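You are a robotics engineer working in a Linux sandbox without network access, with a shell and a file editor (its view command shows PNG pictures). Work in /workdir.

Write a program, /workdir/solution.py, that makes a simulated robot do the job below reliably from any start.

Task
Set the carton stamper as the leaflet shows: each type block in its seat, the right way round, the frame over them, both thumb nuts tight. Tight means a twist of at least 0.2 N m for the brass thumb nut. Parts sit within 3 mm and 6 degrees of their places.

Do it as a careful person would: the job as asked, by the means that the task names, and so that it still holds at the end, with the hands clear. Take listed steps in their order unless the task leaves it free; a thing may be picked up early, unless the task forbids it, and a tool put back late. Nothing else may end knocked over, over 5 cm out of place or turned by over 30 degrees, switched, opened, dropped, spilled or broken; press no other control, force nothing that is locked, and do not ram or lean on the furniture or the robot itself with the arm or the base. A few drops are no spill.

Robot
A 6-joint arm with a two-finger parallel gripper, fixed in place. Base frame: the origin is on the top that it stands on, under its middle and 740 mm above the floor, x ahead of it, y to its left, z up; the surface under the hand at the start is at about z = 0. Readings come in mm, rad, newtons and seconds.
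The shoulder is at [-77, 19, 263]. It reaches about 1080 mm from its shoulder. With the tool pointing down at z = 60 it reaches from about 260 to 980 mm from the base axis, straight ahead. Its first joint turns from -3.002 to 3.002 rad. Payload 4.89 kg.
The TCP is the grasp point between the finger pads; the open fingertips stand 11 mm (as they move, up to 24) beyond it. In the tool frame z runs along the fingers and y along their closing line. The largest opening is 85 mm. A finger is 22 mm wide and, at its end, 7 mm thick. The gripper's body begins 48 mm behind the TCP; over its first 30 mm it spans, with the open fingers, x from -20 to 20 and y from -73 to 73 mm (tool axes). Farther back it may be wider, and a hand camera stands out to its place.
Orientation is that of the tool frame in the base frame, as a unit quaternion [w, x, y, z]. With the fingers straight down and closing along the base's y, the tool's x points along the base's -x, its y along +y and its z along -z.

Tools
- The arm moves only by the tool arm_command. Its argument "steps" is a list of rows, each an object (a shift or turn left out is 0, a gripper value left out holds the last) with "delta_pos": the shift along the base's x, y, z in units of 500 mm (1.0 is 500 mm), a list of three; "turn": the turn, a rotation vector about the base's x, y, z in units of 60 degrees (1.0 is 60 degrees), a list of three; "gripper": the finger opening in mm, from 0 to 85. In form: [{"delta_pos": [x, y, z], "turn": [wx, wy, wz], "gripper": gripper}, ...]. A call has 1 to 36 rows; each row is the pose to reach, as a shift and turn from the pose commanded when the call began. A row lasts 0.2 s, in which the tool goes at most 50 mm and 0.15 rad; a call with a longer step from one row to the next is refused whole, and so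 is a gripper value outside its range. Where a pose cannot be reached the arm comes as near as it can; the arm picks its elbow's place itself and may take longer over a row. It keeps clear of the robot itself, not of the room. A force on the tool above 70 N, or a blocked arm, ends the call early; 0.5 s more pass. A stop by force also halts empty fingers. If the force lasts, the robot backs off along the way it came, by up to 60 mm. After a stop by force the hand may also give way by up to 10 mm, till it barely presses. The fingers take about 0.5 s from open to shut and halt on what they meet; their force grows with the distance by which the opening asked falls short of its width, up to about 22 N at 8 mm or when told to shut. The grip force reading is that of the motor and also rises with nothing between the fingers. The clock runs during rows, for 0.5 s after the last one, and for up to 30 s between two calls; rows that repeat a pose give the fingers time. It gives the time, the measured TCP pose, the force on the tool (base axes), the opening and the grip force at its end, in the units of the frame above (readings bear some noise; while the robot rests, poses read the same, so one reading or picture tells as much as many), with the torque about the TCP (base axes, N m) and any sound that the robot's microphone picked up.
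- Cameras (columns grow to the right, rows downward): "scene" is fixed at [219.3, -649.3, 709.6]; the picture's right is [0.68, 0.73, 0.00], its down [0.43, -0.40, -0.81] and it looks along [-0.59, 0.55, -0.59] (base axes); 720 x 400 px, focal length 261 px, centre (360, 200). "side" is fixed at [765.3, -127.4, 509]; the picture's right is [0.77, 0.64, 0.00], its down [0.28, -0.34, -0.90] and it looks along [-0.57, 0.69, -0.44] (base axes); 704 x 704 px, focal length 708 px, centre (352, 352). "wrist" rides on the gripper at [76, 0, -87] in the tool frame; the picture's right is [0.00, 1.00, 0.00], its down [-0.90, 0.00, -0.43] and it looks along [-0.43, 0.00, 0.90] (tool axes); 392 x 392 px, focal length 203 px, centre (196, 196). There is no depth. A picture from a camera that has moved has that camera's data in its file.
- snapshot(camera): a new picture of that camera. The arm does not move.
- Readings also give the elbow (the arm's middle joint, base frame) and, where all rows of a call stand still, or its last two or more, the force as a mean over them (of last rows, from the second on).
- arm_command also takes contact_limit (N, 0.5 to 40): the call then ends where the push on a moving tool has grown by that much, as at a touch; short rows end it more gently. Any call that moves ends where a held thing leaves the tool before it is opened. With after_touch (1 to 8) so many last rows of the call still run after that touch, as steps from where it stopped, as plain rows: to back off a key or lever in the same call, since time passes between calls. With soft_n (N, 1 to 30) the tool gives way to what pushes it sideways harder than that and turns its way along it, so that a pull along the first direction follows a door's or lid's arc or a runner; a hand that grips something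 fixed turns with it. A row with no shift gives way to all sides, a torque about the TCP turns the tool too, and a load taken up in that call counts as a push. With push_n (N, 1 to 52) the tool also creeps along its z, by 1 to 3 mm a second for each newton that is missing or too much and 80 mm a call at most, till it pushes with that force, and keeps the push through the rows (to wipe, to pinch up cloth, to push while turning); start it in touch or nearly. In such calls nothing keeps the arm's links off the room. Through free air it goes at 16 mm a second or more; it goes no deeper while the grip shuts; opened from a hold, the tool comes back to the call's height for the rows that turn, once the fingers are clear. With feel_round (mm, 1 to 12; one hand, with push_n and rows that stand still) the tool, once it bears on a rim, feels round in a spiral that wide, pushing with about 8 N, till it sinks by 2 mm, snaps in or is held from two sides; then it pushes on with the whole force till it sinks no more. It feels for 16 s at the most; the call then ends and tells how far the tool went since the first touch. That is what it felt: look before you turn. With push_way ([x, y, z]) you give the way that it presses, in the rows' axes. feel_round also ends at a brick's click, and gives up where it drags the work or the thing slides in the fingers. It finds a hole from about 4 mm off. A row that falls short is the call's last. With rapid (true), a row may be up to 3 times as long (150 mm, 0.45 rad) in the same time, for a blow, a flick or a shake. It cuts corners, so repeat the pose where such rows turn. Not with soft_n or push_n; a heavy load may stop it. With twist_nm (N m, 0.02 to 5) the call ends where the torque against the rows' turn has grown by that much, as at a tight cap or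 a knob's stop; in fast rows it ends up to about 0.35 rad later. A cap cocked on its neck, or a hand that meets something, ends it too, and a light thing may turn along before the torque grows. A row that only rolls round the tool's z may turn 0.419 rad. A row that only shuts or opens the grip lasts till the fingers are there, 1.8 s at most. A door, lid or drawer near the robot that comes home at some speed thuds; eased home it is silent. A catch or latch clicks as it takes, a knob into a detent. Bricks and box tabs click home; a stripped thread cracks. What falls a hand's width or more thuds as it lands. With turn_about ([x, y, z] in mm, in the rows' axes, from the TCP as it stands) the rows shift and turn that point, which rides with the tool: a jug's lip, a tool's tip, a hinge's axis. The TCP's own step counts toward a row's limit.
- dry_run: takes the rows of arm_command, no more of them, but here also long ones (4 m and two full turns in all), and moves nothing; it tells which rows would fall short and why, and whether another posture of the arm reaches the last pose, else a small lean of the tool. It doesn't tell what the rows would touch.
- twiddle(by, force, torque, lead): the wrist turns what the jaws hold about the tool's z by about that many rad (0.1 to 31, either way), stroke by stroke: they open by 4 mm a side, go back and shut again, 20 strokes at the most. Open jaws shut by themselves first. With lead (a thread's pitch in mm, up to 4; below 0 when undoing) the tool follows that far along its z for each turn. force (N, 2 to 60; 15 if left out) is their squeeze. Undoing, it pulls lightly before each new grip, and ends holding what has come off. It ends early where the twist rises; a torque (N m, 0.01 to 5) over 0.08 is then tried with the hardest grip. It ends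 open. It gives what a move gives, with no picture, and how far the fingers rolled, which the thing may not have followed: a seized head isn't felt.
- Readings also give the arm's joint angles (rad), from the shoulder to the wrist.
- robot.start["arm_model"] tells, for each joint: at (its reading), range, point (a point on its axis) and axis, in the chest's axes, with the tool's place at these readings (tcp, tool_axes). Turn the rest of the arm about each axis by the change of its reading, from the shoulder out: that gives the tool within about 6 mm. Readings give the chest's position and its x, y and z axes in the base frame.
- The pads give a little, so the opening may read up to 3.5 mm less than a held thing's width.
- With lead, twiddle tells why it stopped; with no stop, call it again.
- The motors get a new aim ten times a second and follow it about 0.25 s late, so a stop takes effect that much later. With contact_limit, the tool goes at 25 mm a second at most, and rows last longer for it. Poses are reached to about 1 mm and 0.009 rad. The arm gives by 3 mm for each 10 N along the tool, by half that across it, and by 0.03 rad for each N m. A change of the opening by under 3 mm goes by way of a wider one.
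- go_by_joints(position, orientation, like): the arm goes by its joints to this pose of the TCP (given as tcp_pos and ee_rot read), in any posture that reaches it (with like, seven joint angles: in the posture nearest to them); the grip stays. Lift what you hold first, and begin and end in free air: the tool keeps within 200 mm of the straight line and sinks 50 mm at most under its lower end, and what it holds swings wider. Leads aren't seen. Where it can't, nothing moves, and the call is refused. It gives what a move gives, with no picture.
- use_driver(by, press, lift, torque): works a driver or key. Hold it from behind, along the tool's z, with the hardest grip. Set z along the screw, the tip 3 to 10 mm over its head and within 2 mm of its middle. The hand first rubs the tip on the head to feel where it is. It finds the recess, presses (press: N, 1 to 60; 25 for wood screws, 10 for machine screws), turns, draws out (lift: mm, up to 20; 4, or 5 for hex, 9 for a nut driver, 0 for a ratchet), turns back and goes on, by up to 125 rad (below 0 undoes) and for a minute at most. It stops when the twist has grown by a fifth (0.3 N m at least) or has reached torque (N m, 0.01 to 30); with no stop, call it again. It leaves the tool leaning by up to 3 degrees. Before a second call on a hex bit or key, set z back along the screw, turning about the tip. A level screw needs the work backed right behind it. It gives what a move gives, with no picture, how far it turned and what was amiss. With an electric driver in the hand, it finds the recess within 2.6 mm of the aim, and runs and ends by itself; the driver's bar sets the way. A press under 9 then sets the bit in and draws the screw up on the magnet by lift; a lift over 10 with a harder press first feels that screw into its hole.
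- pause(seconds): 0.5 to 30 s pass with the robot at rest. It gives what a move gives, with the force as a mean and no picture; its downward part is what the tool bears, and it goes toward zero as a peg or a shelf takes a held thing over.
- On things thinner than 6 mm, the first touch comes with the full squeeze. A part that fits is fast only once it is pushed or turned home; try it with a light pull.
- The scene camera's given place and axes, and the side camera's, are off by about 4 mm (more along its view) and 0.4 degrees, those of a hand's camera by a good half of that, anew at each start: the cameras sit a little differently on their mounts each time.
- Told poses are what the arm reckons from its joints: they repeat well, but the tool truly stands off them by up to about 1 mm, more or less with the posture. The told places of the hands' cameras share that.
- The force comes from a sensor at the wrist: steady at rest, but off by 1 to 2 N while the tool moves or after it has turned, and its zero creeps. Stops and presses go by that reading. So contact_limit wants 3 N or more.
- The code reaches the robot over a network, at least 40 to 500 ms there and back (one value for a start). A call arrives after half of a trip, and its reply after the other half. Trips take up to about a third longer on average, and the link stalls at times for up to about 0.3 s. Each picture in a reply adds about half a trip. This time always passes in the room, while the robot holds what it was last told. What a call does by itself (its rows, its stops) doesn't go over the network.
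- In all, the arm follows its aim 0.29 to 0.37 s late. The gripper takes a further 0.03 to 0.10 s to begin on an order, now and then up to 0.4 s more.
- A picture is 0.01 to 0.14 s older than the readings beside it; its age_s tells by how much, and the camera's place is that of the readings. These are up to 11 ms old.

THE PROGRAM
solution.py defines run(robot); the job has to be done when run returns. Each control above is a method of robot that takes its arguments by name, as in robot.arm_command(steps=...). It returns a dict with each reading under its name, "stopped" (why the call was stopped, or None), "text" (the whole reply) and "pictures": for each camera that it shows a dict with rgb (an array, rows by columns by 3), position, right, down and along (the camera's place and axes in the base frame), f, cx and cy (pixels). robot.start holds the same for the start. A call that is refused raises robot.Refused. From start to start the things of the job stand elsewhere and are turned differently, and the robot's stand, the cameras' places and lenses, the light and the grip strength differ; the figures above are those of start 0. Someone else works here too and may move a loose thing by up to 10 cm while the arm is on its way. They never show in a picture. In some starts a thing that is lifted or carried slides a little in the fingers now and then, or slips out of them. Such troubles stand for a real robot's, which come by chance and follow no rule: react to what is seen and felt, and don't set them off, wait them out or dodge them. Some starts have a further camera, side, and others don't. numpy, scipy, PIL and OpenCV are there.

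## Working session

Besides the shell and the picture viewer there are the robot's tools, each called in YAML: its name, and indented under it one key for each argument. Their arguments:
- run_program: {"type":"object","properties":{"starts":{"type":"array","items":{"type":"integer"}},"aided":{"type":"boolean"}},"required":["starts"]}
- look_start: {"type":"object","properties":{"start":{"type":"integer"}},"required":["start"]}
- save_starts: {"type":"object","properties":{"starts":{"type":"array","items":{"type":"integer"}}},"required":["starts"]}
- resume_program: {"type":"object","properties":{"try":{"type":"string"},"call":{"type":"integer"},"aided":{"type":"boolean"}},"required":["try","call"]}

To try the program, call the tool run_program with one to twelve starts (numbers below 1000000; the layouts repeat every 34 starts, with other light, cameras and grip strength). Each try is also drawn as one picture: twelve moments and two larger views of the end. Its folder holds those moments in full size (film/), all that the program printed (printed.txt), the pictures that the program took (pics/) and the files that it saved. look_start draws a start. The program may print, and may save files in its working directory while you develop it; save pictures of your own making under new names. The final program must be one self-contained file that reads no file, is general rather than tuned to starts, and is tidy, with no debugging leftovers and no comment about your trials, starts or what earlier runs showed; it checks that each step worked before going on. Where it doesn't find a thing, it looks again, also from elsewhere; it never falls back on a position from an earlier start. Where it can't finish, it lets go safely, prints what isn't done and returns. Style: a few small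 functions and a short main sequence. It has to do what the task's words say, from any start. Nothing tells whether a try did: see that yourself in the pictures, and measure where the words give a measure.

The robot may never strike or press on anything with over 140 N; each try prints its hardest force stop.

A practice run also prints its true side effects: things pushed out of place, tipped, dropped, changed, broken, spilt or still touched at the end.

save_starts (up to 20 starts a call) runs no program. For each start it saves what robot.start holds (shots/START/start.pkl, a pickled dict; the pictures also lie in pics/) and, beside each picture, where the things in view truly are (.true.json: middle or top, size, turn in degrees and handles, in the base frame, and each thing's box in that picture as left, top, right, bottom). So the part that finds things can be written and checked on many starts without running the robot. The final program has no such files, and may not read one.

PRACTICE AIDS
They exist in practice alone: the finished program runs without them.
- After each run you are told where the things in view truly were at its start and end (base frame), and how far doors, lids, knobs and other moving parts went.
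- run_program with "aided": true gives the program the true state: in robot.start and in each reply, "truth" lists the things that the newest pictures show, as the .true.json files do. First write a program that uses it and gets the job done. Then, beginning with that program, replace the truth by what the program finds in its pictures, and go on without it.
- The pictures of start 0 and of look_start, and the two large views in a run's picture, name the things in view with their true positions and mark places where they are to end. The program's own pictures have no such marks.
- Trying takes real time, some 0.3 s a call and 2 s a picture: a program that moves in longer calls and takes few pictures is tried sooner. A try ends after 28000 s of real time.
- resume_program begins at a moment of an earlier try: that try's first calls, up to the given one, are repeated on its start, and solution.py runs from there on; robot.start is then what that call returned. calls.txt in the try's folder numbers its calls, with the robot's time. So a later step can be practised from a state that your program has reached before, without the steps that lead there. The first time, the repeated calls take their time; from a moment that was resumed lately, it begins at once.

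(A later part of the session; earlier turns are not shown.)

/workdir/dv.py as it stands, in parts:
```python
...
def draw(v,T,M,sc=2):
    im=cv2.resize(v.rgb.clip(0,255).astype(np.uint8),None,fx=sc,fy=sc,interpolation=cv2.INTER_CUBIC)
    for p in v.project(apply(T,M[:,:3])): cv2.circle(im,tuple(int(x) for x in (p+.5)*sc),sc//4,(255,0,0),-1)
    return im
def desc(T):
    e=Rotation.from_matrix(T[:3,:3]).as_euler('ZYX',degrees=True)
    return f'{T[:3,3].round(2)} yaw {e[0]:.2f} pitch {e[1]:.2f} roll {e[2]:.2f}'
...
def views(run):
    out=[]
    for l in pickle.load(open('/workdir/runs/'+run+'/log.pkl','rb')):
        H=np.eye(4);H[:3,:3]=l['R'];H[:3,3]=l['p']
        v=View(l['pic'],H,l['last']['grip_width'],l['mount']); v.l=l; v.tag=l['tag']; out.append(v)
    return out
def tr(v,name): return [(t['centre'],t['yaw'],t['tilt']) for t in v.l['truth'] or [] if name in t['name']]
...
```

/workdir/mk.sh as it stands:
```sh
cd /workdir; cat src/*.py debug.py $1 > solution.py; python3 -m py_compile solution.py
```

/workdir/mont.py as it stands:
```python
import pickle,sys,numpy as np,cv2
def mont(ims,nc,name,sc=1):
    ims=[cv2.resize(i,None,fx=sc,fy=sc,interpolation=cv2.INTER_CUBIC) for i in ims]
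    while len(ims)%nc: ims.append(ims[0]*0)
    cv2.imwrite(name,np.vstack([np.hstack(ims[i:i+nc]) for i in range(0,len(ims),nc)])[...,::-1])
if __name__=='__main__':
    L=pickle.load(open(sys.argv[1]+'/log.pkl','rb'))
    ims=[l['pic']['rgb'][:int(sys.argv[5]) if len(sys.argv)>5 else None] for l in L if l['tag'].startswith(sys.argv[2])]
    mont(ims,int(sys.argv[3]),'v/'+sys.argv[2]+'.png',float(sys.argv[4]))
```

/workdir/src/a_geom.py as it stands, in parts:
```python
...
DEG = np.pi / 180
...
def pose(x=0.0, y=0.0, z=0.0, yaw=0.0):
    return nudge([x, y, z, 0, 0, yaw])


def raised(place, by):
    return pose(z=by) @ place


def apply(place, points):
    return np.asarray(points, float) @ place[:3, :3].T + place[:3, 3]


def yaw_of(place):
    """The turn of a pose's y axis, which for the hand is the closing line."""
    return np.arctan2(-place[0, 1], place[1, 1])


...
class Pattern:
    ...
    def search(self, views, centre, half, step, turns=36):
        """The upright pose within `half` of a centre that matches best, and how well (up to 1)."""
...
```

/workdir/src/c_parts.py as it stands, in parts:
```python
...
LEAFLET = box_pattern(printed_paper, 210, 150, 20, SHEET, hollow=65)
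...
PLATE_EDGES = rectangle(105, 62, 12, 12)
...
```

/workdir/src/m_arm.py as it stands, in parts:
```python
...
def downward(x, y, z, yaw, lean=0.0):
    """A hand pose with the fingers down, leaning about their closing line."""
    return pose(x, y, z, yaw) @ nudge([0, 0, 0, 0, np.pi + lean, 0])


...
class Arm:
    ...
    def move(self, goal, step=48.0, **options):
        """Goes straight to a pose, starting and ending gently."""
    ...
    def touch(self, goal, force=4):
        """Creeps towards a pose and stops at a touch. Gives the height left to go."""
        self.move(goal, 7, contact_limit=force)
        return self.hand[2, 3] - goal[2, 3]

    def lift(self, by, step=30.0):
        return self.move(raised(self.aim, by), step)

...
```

View /workdir/v/a.png

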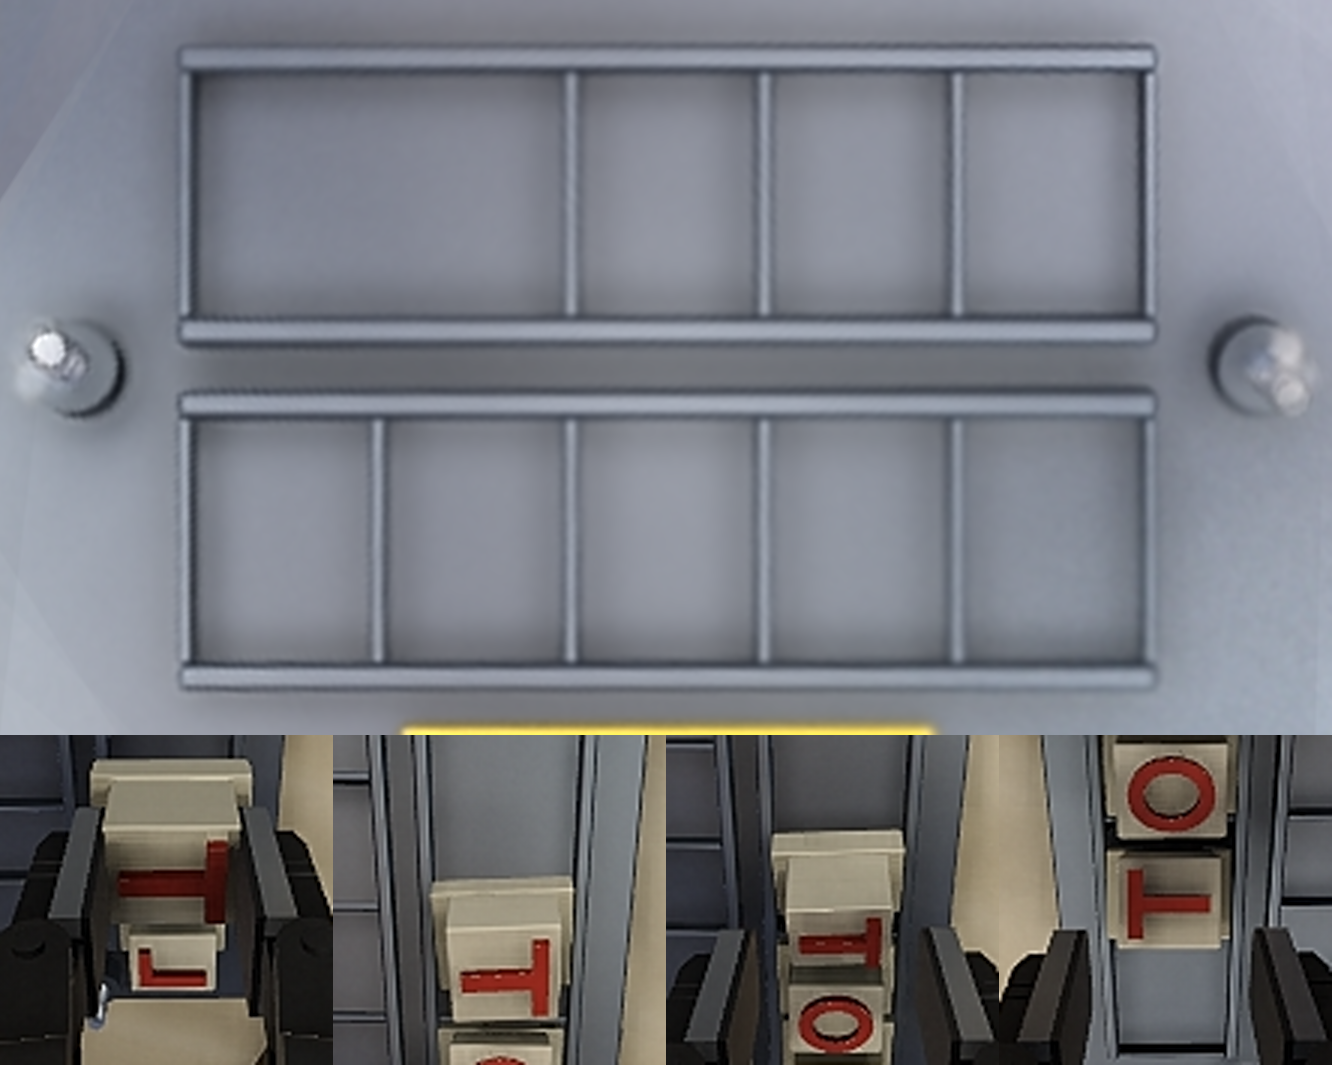

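```bash
cd /workdir && cat > t14.py <<'E'
exec(open('dv.py').read())
import sys
for run in sys.argv[1:]:
    V=views(run); print(run); last=None; line=''
    for i,v in enumerate(V):
        if v.tag in('set_block','start_nut','set_frame'):
            c=[(norm(apply(inv(v.hand),t['centre'])),t) for t in v.l['truth'] if any(k in t['name'] for k in {'set_block':['block'],'start_nut':['nut'],'set_frame':['frame']}[v.tag])]
            if V[i-1].tag!=v.tag:
                print(line); last=min(c,key=lambda x:x[0])[1]['name']; line=f'{i} {last[:12]}'
            t=min([x for x in c if x[1]['name']==last],key=lambda x:x[0],default=(0,None))[1]
            if t: line+=f" | {apply(inv(v.hand),t['centre']).round(1)} t{t['tilt']}"+(f" z{t['centre'][2]}" if v.l['last']['grip_width']<20 else '')
    print(line)
E
python3 t14.py 015_start24 015_start0 | tr -s ' '; python3 t14.py 015_start22 | grep -E 'arrows|nut' | tr -s ' '; grep stroke runs/015_start0/log.txt | sed -n '46,58p'; grep -n -B3 -A3 'passed its' runs/015_start33/log.txt | cut -c1-100; grep -E '^ *[0-9]+' runs/015_start33/calls.txt | awk '/ 66[0-9]\.| 67[0-3]\./' | cut -c1-200
```

```text
015_start24

19 letter l blo | [ 0.4 -0.1 23.3] t0 | [ 0.4 -0.2 23.9] t0 | [ 0.7 0.4 23.5] t0
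32 letter o blo | [ 0.1 0.1 23.4] t0 | [ 0. -0.5 23.4] t0 | [-0.1 0.2 23.6] t0
39 letter t blo | [-0.3 0.2 23.8] t0 | [ 0.5 -0.1 24.1] t0 | [ 0.3 0.2 24.8] t0
46 arrows block | [ 0.1 -0.3 23.7] t0 | [ 0. 0.4 23.9] t0 | [-0.1 0.3 24.5] t0
53 figure four | [ 0.1 0.2 23.7] t0 | [-0.3 0.6 28.9] t0 | [ 0.1 0.2 28.2] t0
60 figure two b | [-0.1 0.4 23.2] t0 | [ 0.1 0.2 27.7] t0 | [-0. -0.1 28. ] t0
67 figure seven | [-0.4 -0.1 23.8] t0 | [-0.6 -0.7 24.6] t0 | [-0.1 -0.1 24.2] t0
74 figure three | [ 0.1 0.4 24.1] t0 | [ 0.1 0.3 26.9] t0 | [-0.4 -0. 26.8] t0
81 figure five | [-0.3 -0.5 23.6] t0 | [ 0.2 0.1 30.7] t6 | [-0.6 -0.2 31.3] t5
88 silver clamp | [ -29.8 -252.2 124.5] t0 | [-0.6 51.7 32.3] t9 z75.0 | [-1.4 51.9 32. ] t9 z61.0
96 brass thumb | [ 0.7 0. 23.1] t1 | [ 0.1 0. 23.3] t1
107 brass thumb | [-0.6 -0.1 25.2] t0
111 brass thumb | [-0.3 -0.3 22.4] t1 | [ -3.9 -75.3 93.2] t0 z7.0
136 brass thumb | [-0.2 0.3 26.1] t1 | [-0.4 -0.6 26.4] t1
015_start0

18 letter l blo | [ 0.9 -0.9 23.4] t0 | [ 0.7 0.5 24.4] t0 | [ 1. 0.2 23.7] t0
30 letter o blo | [-0.3 0.2 21.6] t1 | [-0.3 0.3 21.8] t1 | [-0.7 0.6 21.8] t1
37 letter t blo | [ 0.4 0. 23.1] t0 | [ 0.1 0.8 23.4] t0 | [ 0.3 0.2 24.1] t0
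44 arrows block | [ 0.2 -0.3 23. ] t0 | [ 0.1 0.2 24.1] t0 | [ 0.2 0.4 24. ] t0
51 figure four | [ 0.6 -0.6 22.8] t0 | [ 0.9 0.6 23.5] t0 | [ 0.1 0.3 23.8] t0
58 figure two b | [-0.2 -0.2 22.8] t0 | [ 0.3 0.7 23.5] t0 | [ 0.1 -0.1 22.7] t0
65 figure seven | [-0. -0.3 22.8] t0 | [ 0.1 -0.1 22.4] t0 | [ 0.6 0.1 22.7] t0
76 figure three | [ 0.7 -0.4 23.4] t0 | [ 0. 0.4 26.2] t0 | [ 0.2 0.1 25.8] t0
83 figure five | [ 0.4 -0.2 23.4] t0 | [ 3.4 -94.1 110.3] t0 z16.0 | [ 76.1 -141.4 80.5] t0 z16.0
93 figure five | [ 0.3 -0.6 23.6] t0 | [ 7.5 -74.5 110.6] t0 z16.0 | [ 56.6 -121.1 80.2] t0 z16.0
103 figure five | [ 0.5 -0.1 24.3] t0 | [-0.1 0.6 24.2] t0 | [-0.2 0.9 24.9] t0
110 silver clamp | [ 60.8 272.8 119.2] t0 | [ 0.5 -51.7 26.5] t8 z82.0 | [ 0.4 -52.1 25.7] t1 z65.0
118 brass thumb | [ 1.1 0.1 22.6] t1 | [ 0.3 -0.4 23.1] t1
129 brass thumb | [ 1.3 0. 24.2] t16
133 brass thumb | [-0. -0.7 23.2] t2 | [ 0.5 -0.5 23.3] t2
43 arrows block | [-0.2 -0.6 23.1] t0 | [ 0.3 -14. 79.1] t0 z21.0
52 arrows block | [-0.3 -0.6 23. ] t0 | [ 0.1 0.5 23.5] t0 | [ 0.7 -0.2 23.2] t0
973s v120 stroke 45 True 0.04 23.90 [-0.4, -6.3, 2.0]
979s v120 stroke 46 True 0.00 23.90 [-0.2, -6.8, 2.6]
985s v120 stroke 47 True 0.02 23.90 [0.0, -5.5, 2.5]
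991s v120 stroke 48 True 0.04 23.90 [0.3, -6.3, 5.8]
997s v120 stroke 49 True 0.09 23.90 [-0.6, -6.8, 1.8]
1004s v120 stroke 50 True 0.11 25.60 [-2.0, -6.3, 1.8]
1008s v120 stroke 51 False -0.09 23.90 [-0.3, -1.6, -0.3]
1013s v120 stroke 52 False 0.04 24.50 [0.0, -1.2, -0.1]
1018s v120 stroke 53 False -0.03 24.50 [-0.6, -1.1, 0.7]
1022s v120 stroke 54 False 0.02 24.50 [-1.3, -0.9, 0.0]
1027s v120 stroke 55 False 0.10 24.50 [-0.7, -1.7, 0.7]
1032s v120 stroke 56 False 0.05 24.50 [-0.6, -1.4, 0.0]
1036s v120 stroke 57 False -0.02 24.50 [-1.0, -1.5, 0.4]
30-634s v87 frame left 7.67
31-646s v89 frame check [ 0.1  0.7 -0.3] y0.1 p-0.5 r0.3
32-660s v92 nut [ 22.3 257.6  13.5] y-1.2 p0.3 r-4.2 grasp [ 22.6 261.2  31.2] y-94.9 p-11.0 r-180.0
33:671s v92 STOP stopped in row 1: the force on the tool passed its limit at 70 N (the readings are 
34-694s v96 !! parked nut
35-694s v96 nut [ 26.7 425.6  13.6] y-0.2 p0.7 r1.2 grasp [ 26.6 425.7  29.6] y-93.6 p0.0 r-180.0
36-710s v98 nut in hand [0. 0. 0.] y-0.0 p0.0 r-0.0 0.51 24.50
412 660.7 s dry_run
413 661.0 s dry_run
414 661.3 s dry_run
415 661.6 s dry_run
416 661.9 s dry_run
417 662.2 s dry_run
418 663.6 s arm_command
419 664.9 s arm_command
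420 666.0 s arm_command
421 669.4 s arm_command
422 670.8 s arm_command
423 671.1 s snapshot
424 673.1 s arm_command
425 673.5 s dry_run
```

```bash
cd /workdir && grep snapshot runs/015_start6/calls.txt | sed -n 40p; cat > t15.py <<'E'
exec(open('dv.py').read())
V=views('015_start6'); v=V[39]; print(desc(v.l['plate']),desc(v.hand))
W=views('015_start33'); print([t for t in W[-1].l['truth'] if 'nut' in t['name']][0])
X=views('015_start24')
for i in (124,126,129,132,135): print(i,X[i].tag,tr(X[i],'nut'))
mont([x.rgb[:300].astype(np.uint8) for x in (W[91],W[92],W[97],X[126],X[129],X[135],X[89],X[137])],4,'v/a.png')
E
python3 t15.py; grep -A12 'dropped nut' runs/015_start24/log.txt | cut -c1-120
cat > exp.py <<'E'
def _run(robot):
    a=Arm(robot); a.aim=downward(*a.hand[:3,3],yaw_of(a.hand)); g=raised(a.aim,51-a.aim[2,3])
    for dx,dy in [(x,0) for x in (2,1,.5,0,-.5,-1,-1.5,-2,-2.5,-3,-4)]+[(-1.2,y) for y in (-3,-2,-1.5,-1,1,1.5,2,3)]:
        h=g@pose(dx,dy)
        a.move(raised(h,10)); r0=robot.pause(seconds=.5)
        left=a.touch(raised(h,-1.5))-1.5
        a.lift(-1.8); r=robot.pause(seconds=.5)
        F=h[:3,:3].T@(np.array(r['contact_force'])-r0['contact_force']); M=h[:3,:3].T@(np.array(r['ft_torque'])-r0['ft_torque'])
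        print(dx,dy,round(left,1),(inv(g)@a.hand)[:3,3].round(1),F.round(1),M.round(3))
        a.lift(12-left)
E
sh mk.sh exp.py
```

```text
164 227.2 s snapshot
[378.82 435.02   0.  ] yaw -158.09 pitch 0.00 roll 0.00 [389.6 411.1  96. ] yaw 21.79 pitch 0.23 roll -179.96
{'name': 'brass thumb nut', 'centre': [76.0, 555.0, 32.0], 'size': [26.0, 26.0, 13.0], 'yaw': 35.0, 'tilt': 0, 'foot_top_z': [25.0, 38.0]}
124 measure_nut [([249.0, 566.0, 7.0], 11.0, 0), ([317.0, 403.0, 32.0], 151.0, 0)]
126 measure_nut [([249.0, 566.0, 7.0], 11.0, 0), ([317.0, 403.0, 32.0], 151.0, 0)]
129 measure_nut [([249.0, 566.0, 7.0], 11.0, 0), ([317.0, 403.0, 32.0], 151.0, 0)]
132 measure_nut [([249.0, 566.0, 7.0], 11.0, 0), ([317.0, 403.0, 32.0], 151.0, 0)]
135 measure_nut [([249.0, 566.0, 7.0], 11.0, 0), ([317.0, 403.0, 32.0], 151.0, 0)]
1232s v113 !! dropped nut
1287s v127 nut [249.1 565.7  13.9] y-0.5 p-0.4 r1.7 grasp [249.2 565.8  29.9] y-113.8 p0.0 r-180.0
1298s v127 !! nut not taken
1306s v130 nut [249.2 565.6  13.6] y-0.7 p-1.0 r2.1 grasp [249.3 565.8  29.6] y-113.8 p0.0 r-180.0
1316s v130 !! nut not taken
1325s v133 nut [249.3 565.6  14.1] y-0.6 p-0.7 r1.7 grasp [249.3 565.7  30.1] y-113.8 p0.0 r-180.0
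1335s v133 !! nut not taken
1344s v136 nut [249.2 565.6  13.8] y-0.7 p-1.0 r2.0 grasp [249.2 565.8  29.8] y-113.8 p0.0 r-180.0
1358s v138 nut in hand [-3.3 -0.5  0. ] y0.0 p0.0 r-0.0 0.48 25.50
1360s v138 feel from [-0.3 -0.2 -8.7] y-0.2 p0.1 r0.0 [0.3, 0.2, -0.7]
1364s v138 nut on stud [0.13 0.5  3.9 ]
1370s v138 stroke 0 True 0.05 26.00 [0.1, -0.2, -0.3]
1375s v138 stroke 1 True 0.01 25.50 [0.6, 0.1, -0.4]
```

View /workdir/v/a.png

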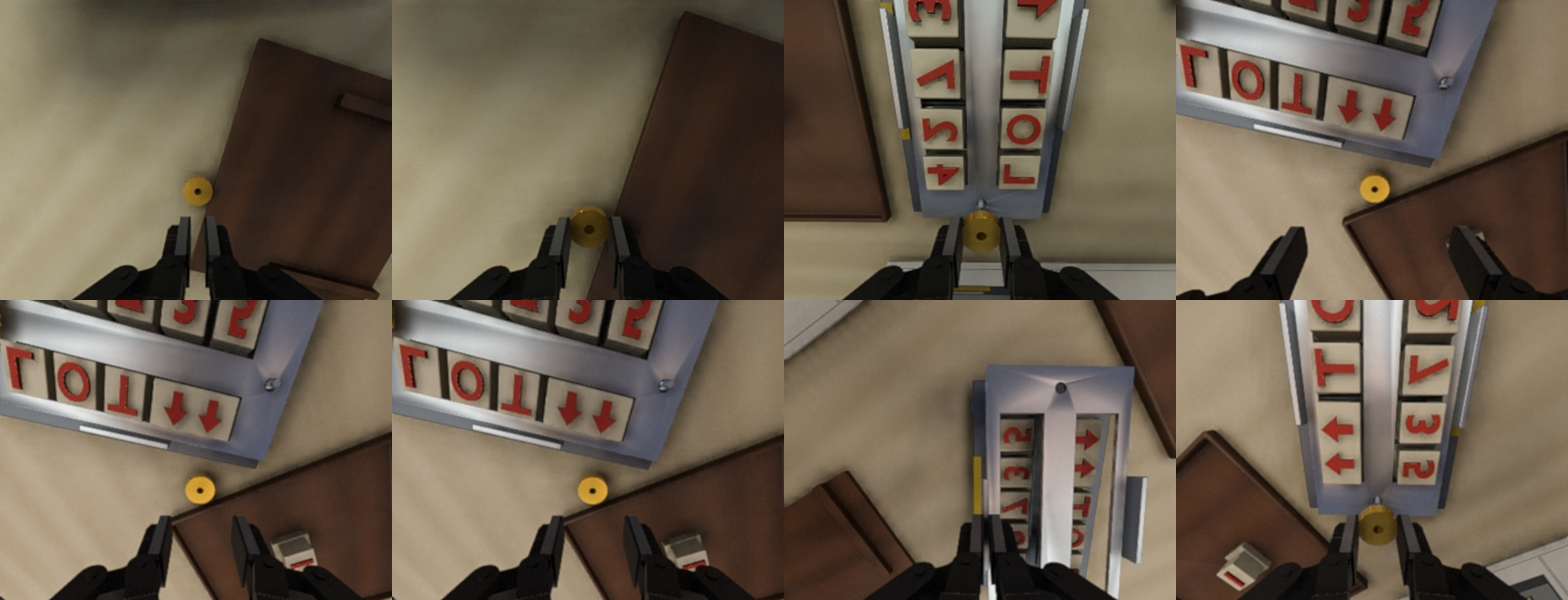

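resume_program:
  try: "015_start6"
  call: 164

```text
start 6: the program ran to its end; ended at 347 s after 114 calls; force stops 0; side effects: type t is still touched; picture: runs/016_start6/film.png
truly, at the start (base frame, mm): steel stamp plate middle [371.0, 432.0, 19.0], turned -158.0 degrees; arrows block middle [116.0, 750.0, 21.0], turned 90.0 degrees; letter t block middle [248.0, 678.0, 21.0], turned 90.0 degrees; letter o block middle [181.0, 630.0, 21.0], turned 90.0 degrees; letter l block middle [182.0, 774.0, 21.0], turned 90.0 degrees; figure five block middle [400.0, 582.0, 16.0], turned -83.0 degrees; figure three block middle [182.0, 726.0, 21.0], turned 90.0 degrees; figure seven block middle [248.0, 774.0, 21.0], turned 90.0 degrees; figure two block middle [61.0, 465.0, 16.0], turned -124.0 degrees; figure four block middle [248.0, 726.0, 21.0], turned 90.0 degrees; silver clamping frame middle [162.0, 210.0, 27.0], turned 90.0 degrees; brass thumb nut middle [302.0, 159.0, 10.0], turned -10.0 degrees; brass thumb nut middle [292.0, 298.0, 15.0], turned 140.0 degrees; wooden parts board middle [200.0, 210.0, 9.0], turned 90.0 degrees
truly, at the end (base frame, mm): steel stamp plate middle [371.0, 432.0, 19.0], turned -158.0 degrees; arrows block middle [116.0, 750.0, 21.0], turned 90.0 degrees; letter t block middle [390.0, 408.0, 37.0], turned -158.0 degrees; letter o block middle [354.0, 397.0, 28.0], turned -158.0 degrees; letter l block middle [327.0, 386.0, 28.0], turned -158.0 degrees; figure five block middle [400.0, 582.0, 16.0], turned -83.0 degrees; figure three block middle [182.0, 726.0, 21.0], turned 90.0 degrees; figure seven block middle [248.0, 774.0, 21.0], turned 90.0 degrees; figure two block middle [61.0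, 465.0, 16.0], turned -124.0 degrees; figure four block middle [248.0, 726.0, 21.0], turned 90.0 degrees; silver clamping frame middle [162.0, 210.0, 27.0], turned 90.0 degrees; brass thumb nut middle [302.0, 159.0, 10.0], turned -10.0 degrees; brass thumb nut middle [292.0, 298.0, 15.0], turned 140.0 degrees; wooden parts board middle [200.0, 210.0, 9.0], turned 90.0 degrees; figure one block middle [182.0, 678.0, 21.0], turned 90.0 degrees; wooden type tray middle [182.0, 702.0, 6.0], turned 90.0 degrees
2 0 6.1 [ 1.8 -0.9 -6.1] [-0.8  1.2 -4.8] [ 0.14 -0.1   0.03]
1 0 6.2 [ 0.9  0.7 -6.1] [-0.9  0.6 -6.2] [ 0.07 -0.01 -0.03]
0.5 0 6.1 [-0.3 -0.  -6. ] [-1.2 -0.3 -5.1] [-0.07  0.09 -0.03]
0 0 6.0 [-0.2 -0.1 -5.9] [-0.7  0.5 -5.1] [ 0.03 -0.01  0.04]
-0.5 0 6.2 [ 0.6 -0.1 -6.1] [-0.5 -0.7 -6.3] [-0.12 -0.09 -0.02]
-1 0 6.0 [-1.4  0.4 -5.9] [-1.   0.3 -6.5] [-0.05  0.04  0.  ]
-1.5 0 6.2 [-1.3 -0.4 -6.1] [-0.9  0.8 -5.8] [ 0.11  0.01 -0.02]
-2 0 6.3 [-2.  -0.7 -6.2] [-0.4 -0.5 -5.2] [-0.15 -0.02  0.01]
-2.5 0 6.1 [-2.5  0.8 -6. ] [-1.1  0.3 -5.9] [0.04 0.01 0.03]
-3 0 6.2 [-2.8 -0.4 -6.1] [-0.3  0.4 -5.5] [ 0.02 -0.06 -0.03]
-4 0 5.9 [-3.9  0.1 -5.8] [-0.7 -0.6 -5.7] [-0.06  0.1   0.03]
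-1.2 -3 6.0 [-1.2 -3.  -6. ] [-0.7 -0.4 -5.2] [-0.07 -0.1  -0.02]
-1.2 -2 6.0 [-0.7 -1.8 -5.9] [-1.4  0.7 -6.3] [ 0.01  0.07 -0.  ]
-1.2 -1.5 6.3 [-0.9 -1.7 -6.2] [-0.9  0.5 -5.2] [ 0.11 -0.04 -0.02]
-1.2 -1 5.9 [-2.1 -1.5 -5.9] [-1.3 -0.3 -5.3] [-0.1   0.05  0.01]
-1.2 1 5.8 [-0.9  1.2 -5.8] [-0.8  0.2 -5.7] [-0.03 -0.07 -0.01]
-1.2 1.5 6.0 [-1.1  1.3 -6. ] [-0.9  0.5 -6.8] [ 0.06 -0.05 -0.03]
-1.2 2 7.0 [-1.6  1.7 -6. ] [ 0.1 -1.4 -1.6] [ 0.04  0.01 -0.02]
-1.2 3 7.0 [-1.   2.6 -6.9] [-0.4 -0.5 -5.5] [-0.15 -0.06  0.03]
```

```bash
cd /workdir && cat > t15.py <<'E'
exec(open('dv.py').read())
V=views('015_start6'); W=views('015_start0'); X=views('015_start24')
mont([draw(V[38],V[39].l['plate'],PLATE_EDGES,1)[:300],draw(W[38],W[39].l['plate'],PLATE_EDGES,1)[:300],draw(X[82],X[83].l['plate'],PLATE_EDGES,1)[:300],draw(X[88],X[89].l['plate'],PLATE_EDGES,1)[:300]],4,'v/a.png')
for r in ('014_start1','015_start0','015_start6','015_start14','015_start22','015_start24','015_start33'):
    V=views(r); L=[v for v in V if v.tag=='find_leaflet']
    t=[x for v in V for x in tr(v,'leaflet')][0]
    print(r,[sum(v.tag==k for v in V) for k in ('find_plate','find_leaflet','get_bearings','surveys','find_block')],LEAFLET.search(L,L[0].l['plate'][:3,3],600,15,48)[1].round(2),(V[-1].l['leaflet'][:2,3]-t[0][:2]).round(),round(yaw_of(V[-1].l['leaflet'])/DEG-t[1]))
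E
python3 t15.py
```

```text
014_start1 [3, 4, 5, 4, 9] 0.78 [-1.  4.] 0
015_start0 [2, 4, 5, 4, 18] 0.89 [-6.  1.] 1
015_start6 [2, 4, 5, 4, 6] 0.7 [-2. -1.] 2
015_start14 [2, 4, 5, 4, 3] 0.9 [-4.  4.] -1
015_start22 [4, 4, 5, 4, 6] 0.84 [-5. -1.] -1
015_start24 [3, 4, 5, 9, 7] 0.77 [-2. -0.] -2
015_start33 [2, 4, 5, 4, 4] 0.79 [-2. -1.] 1
```

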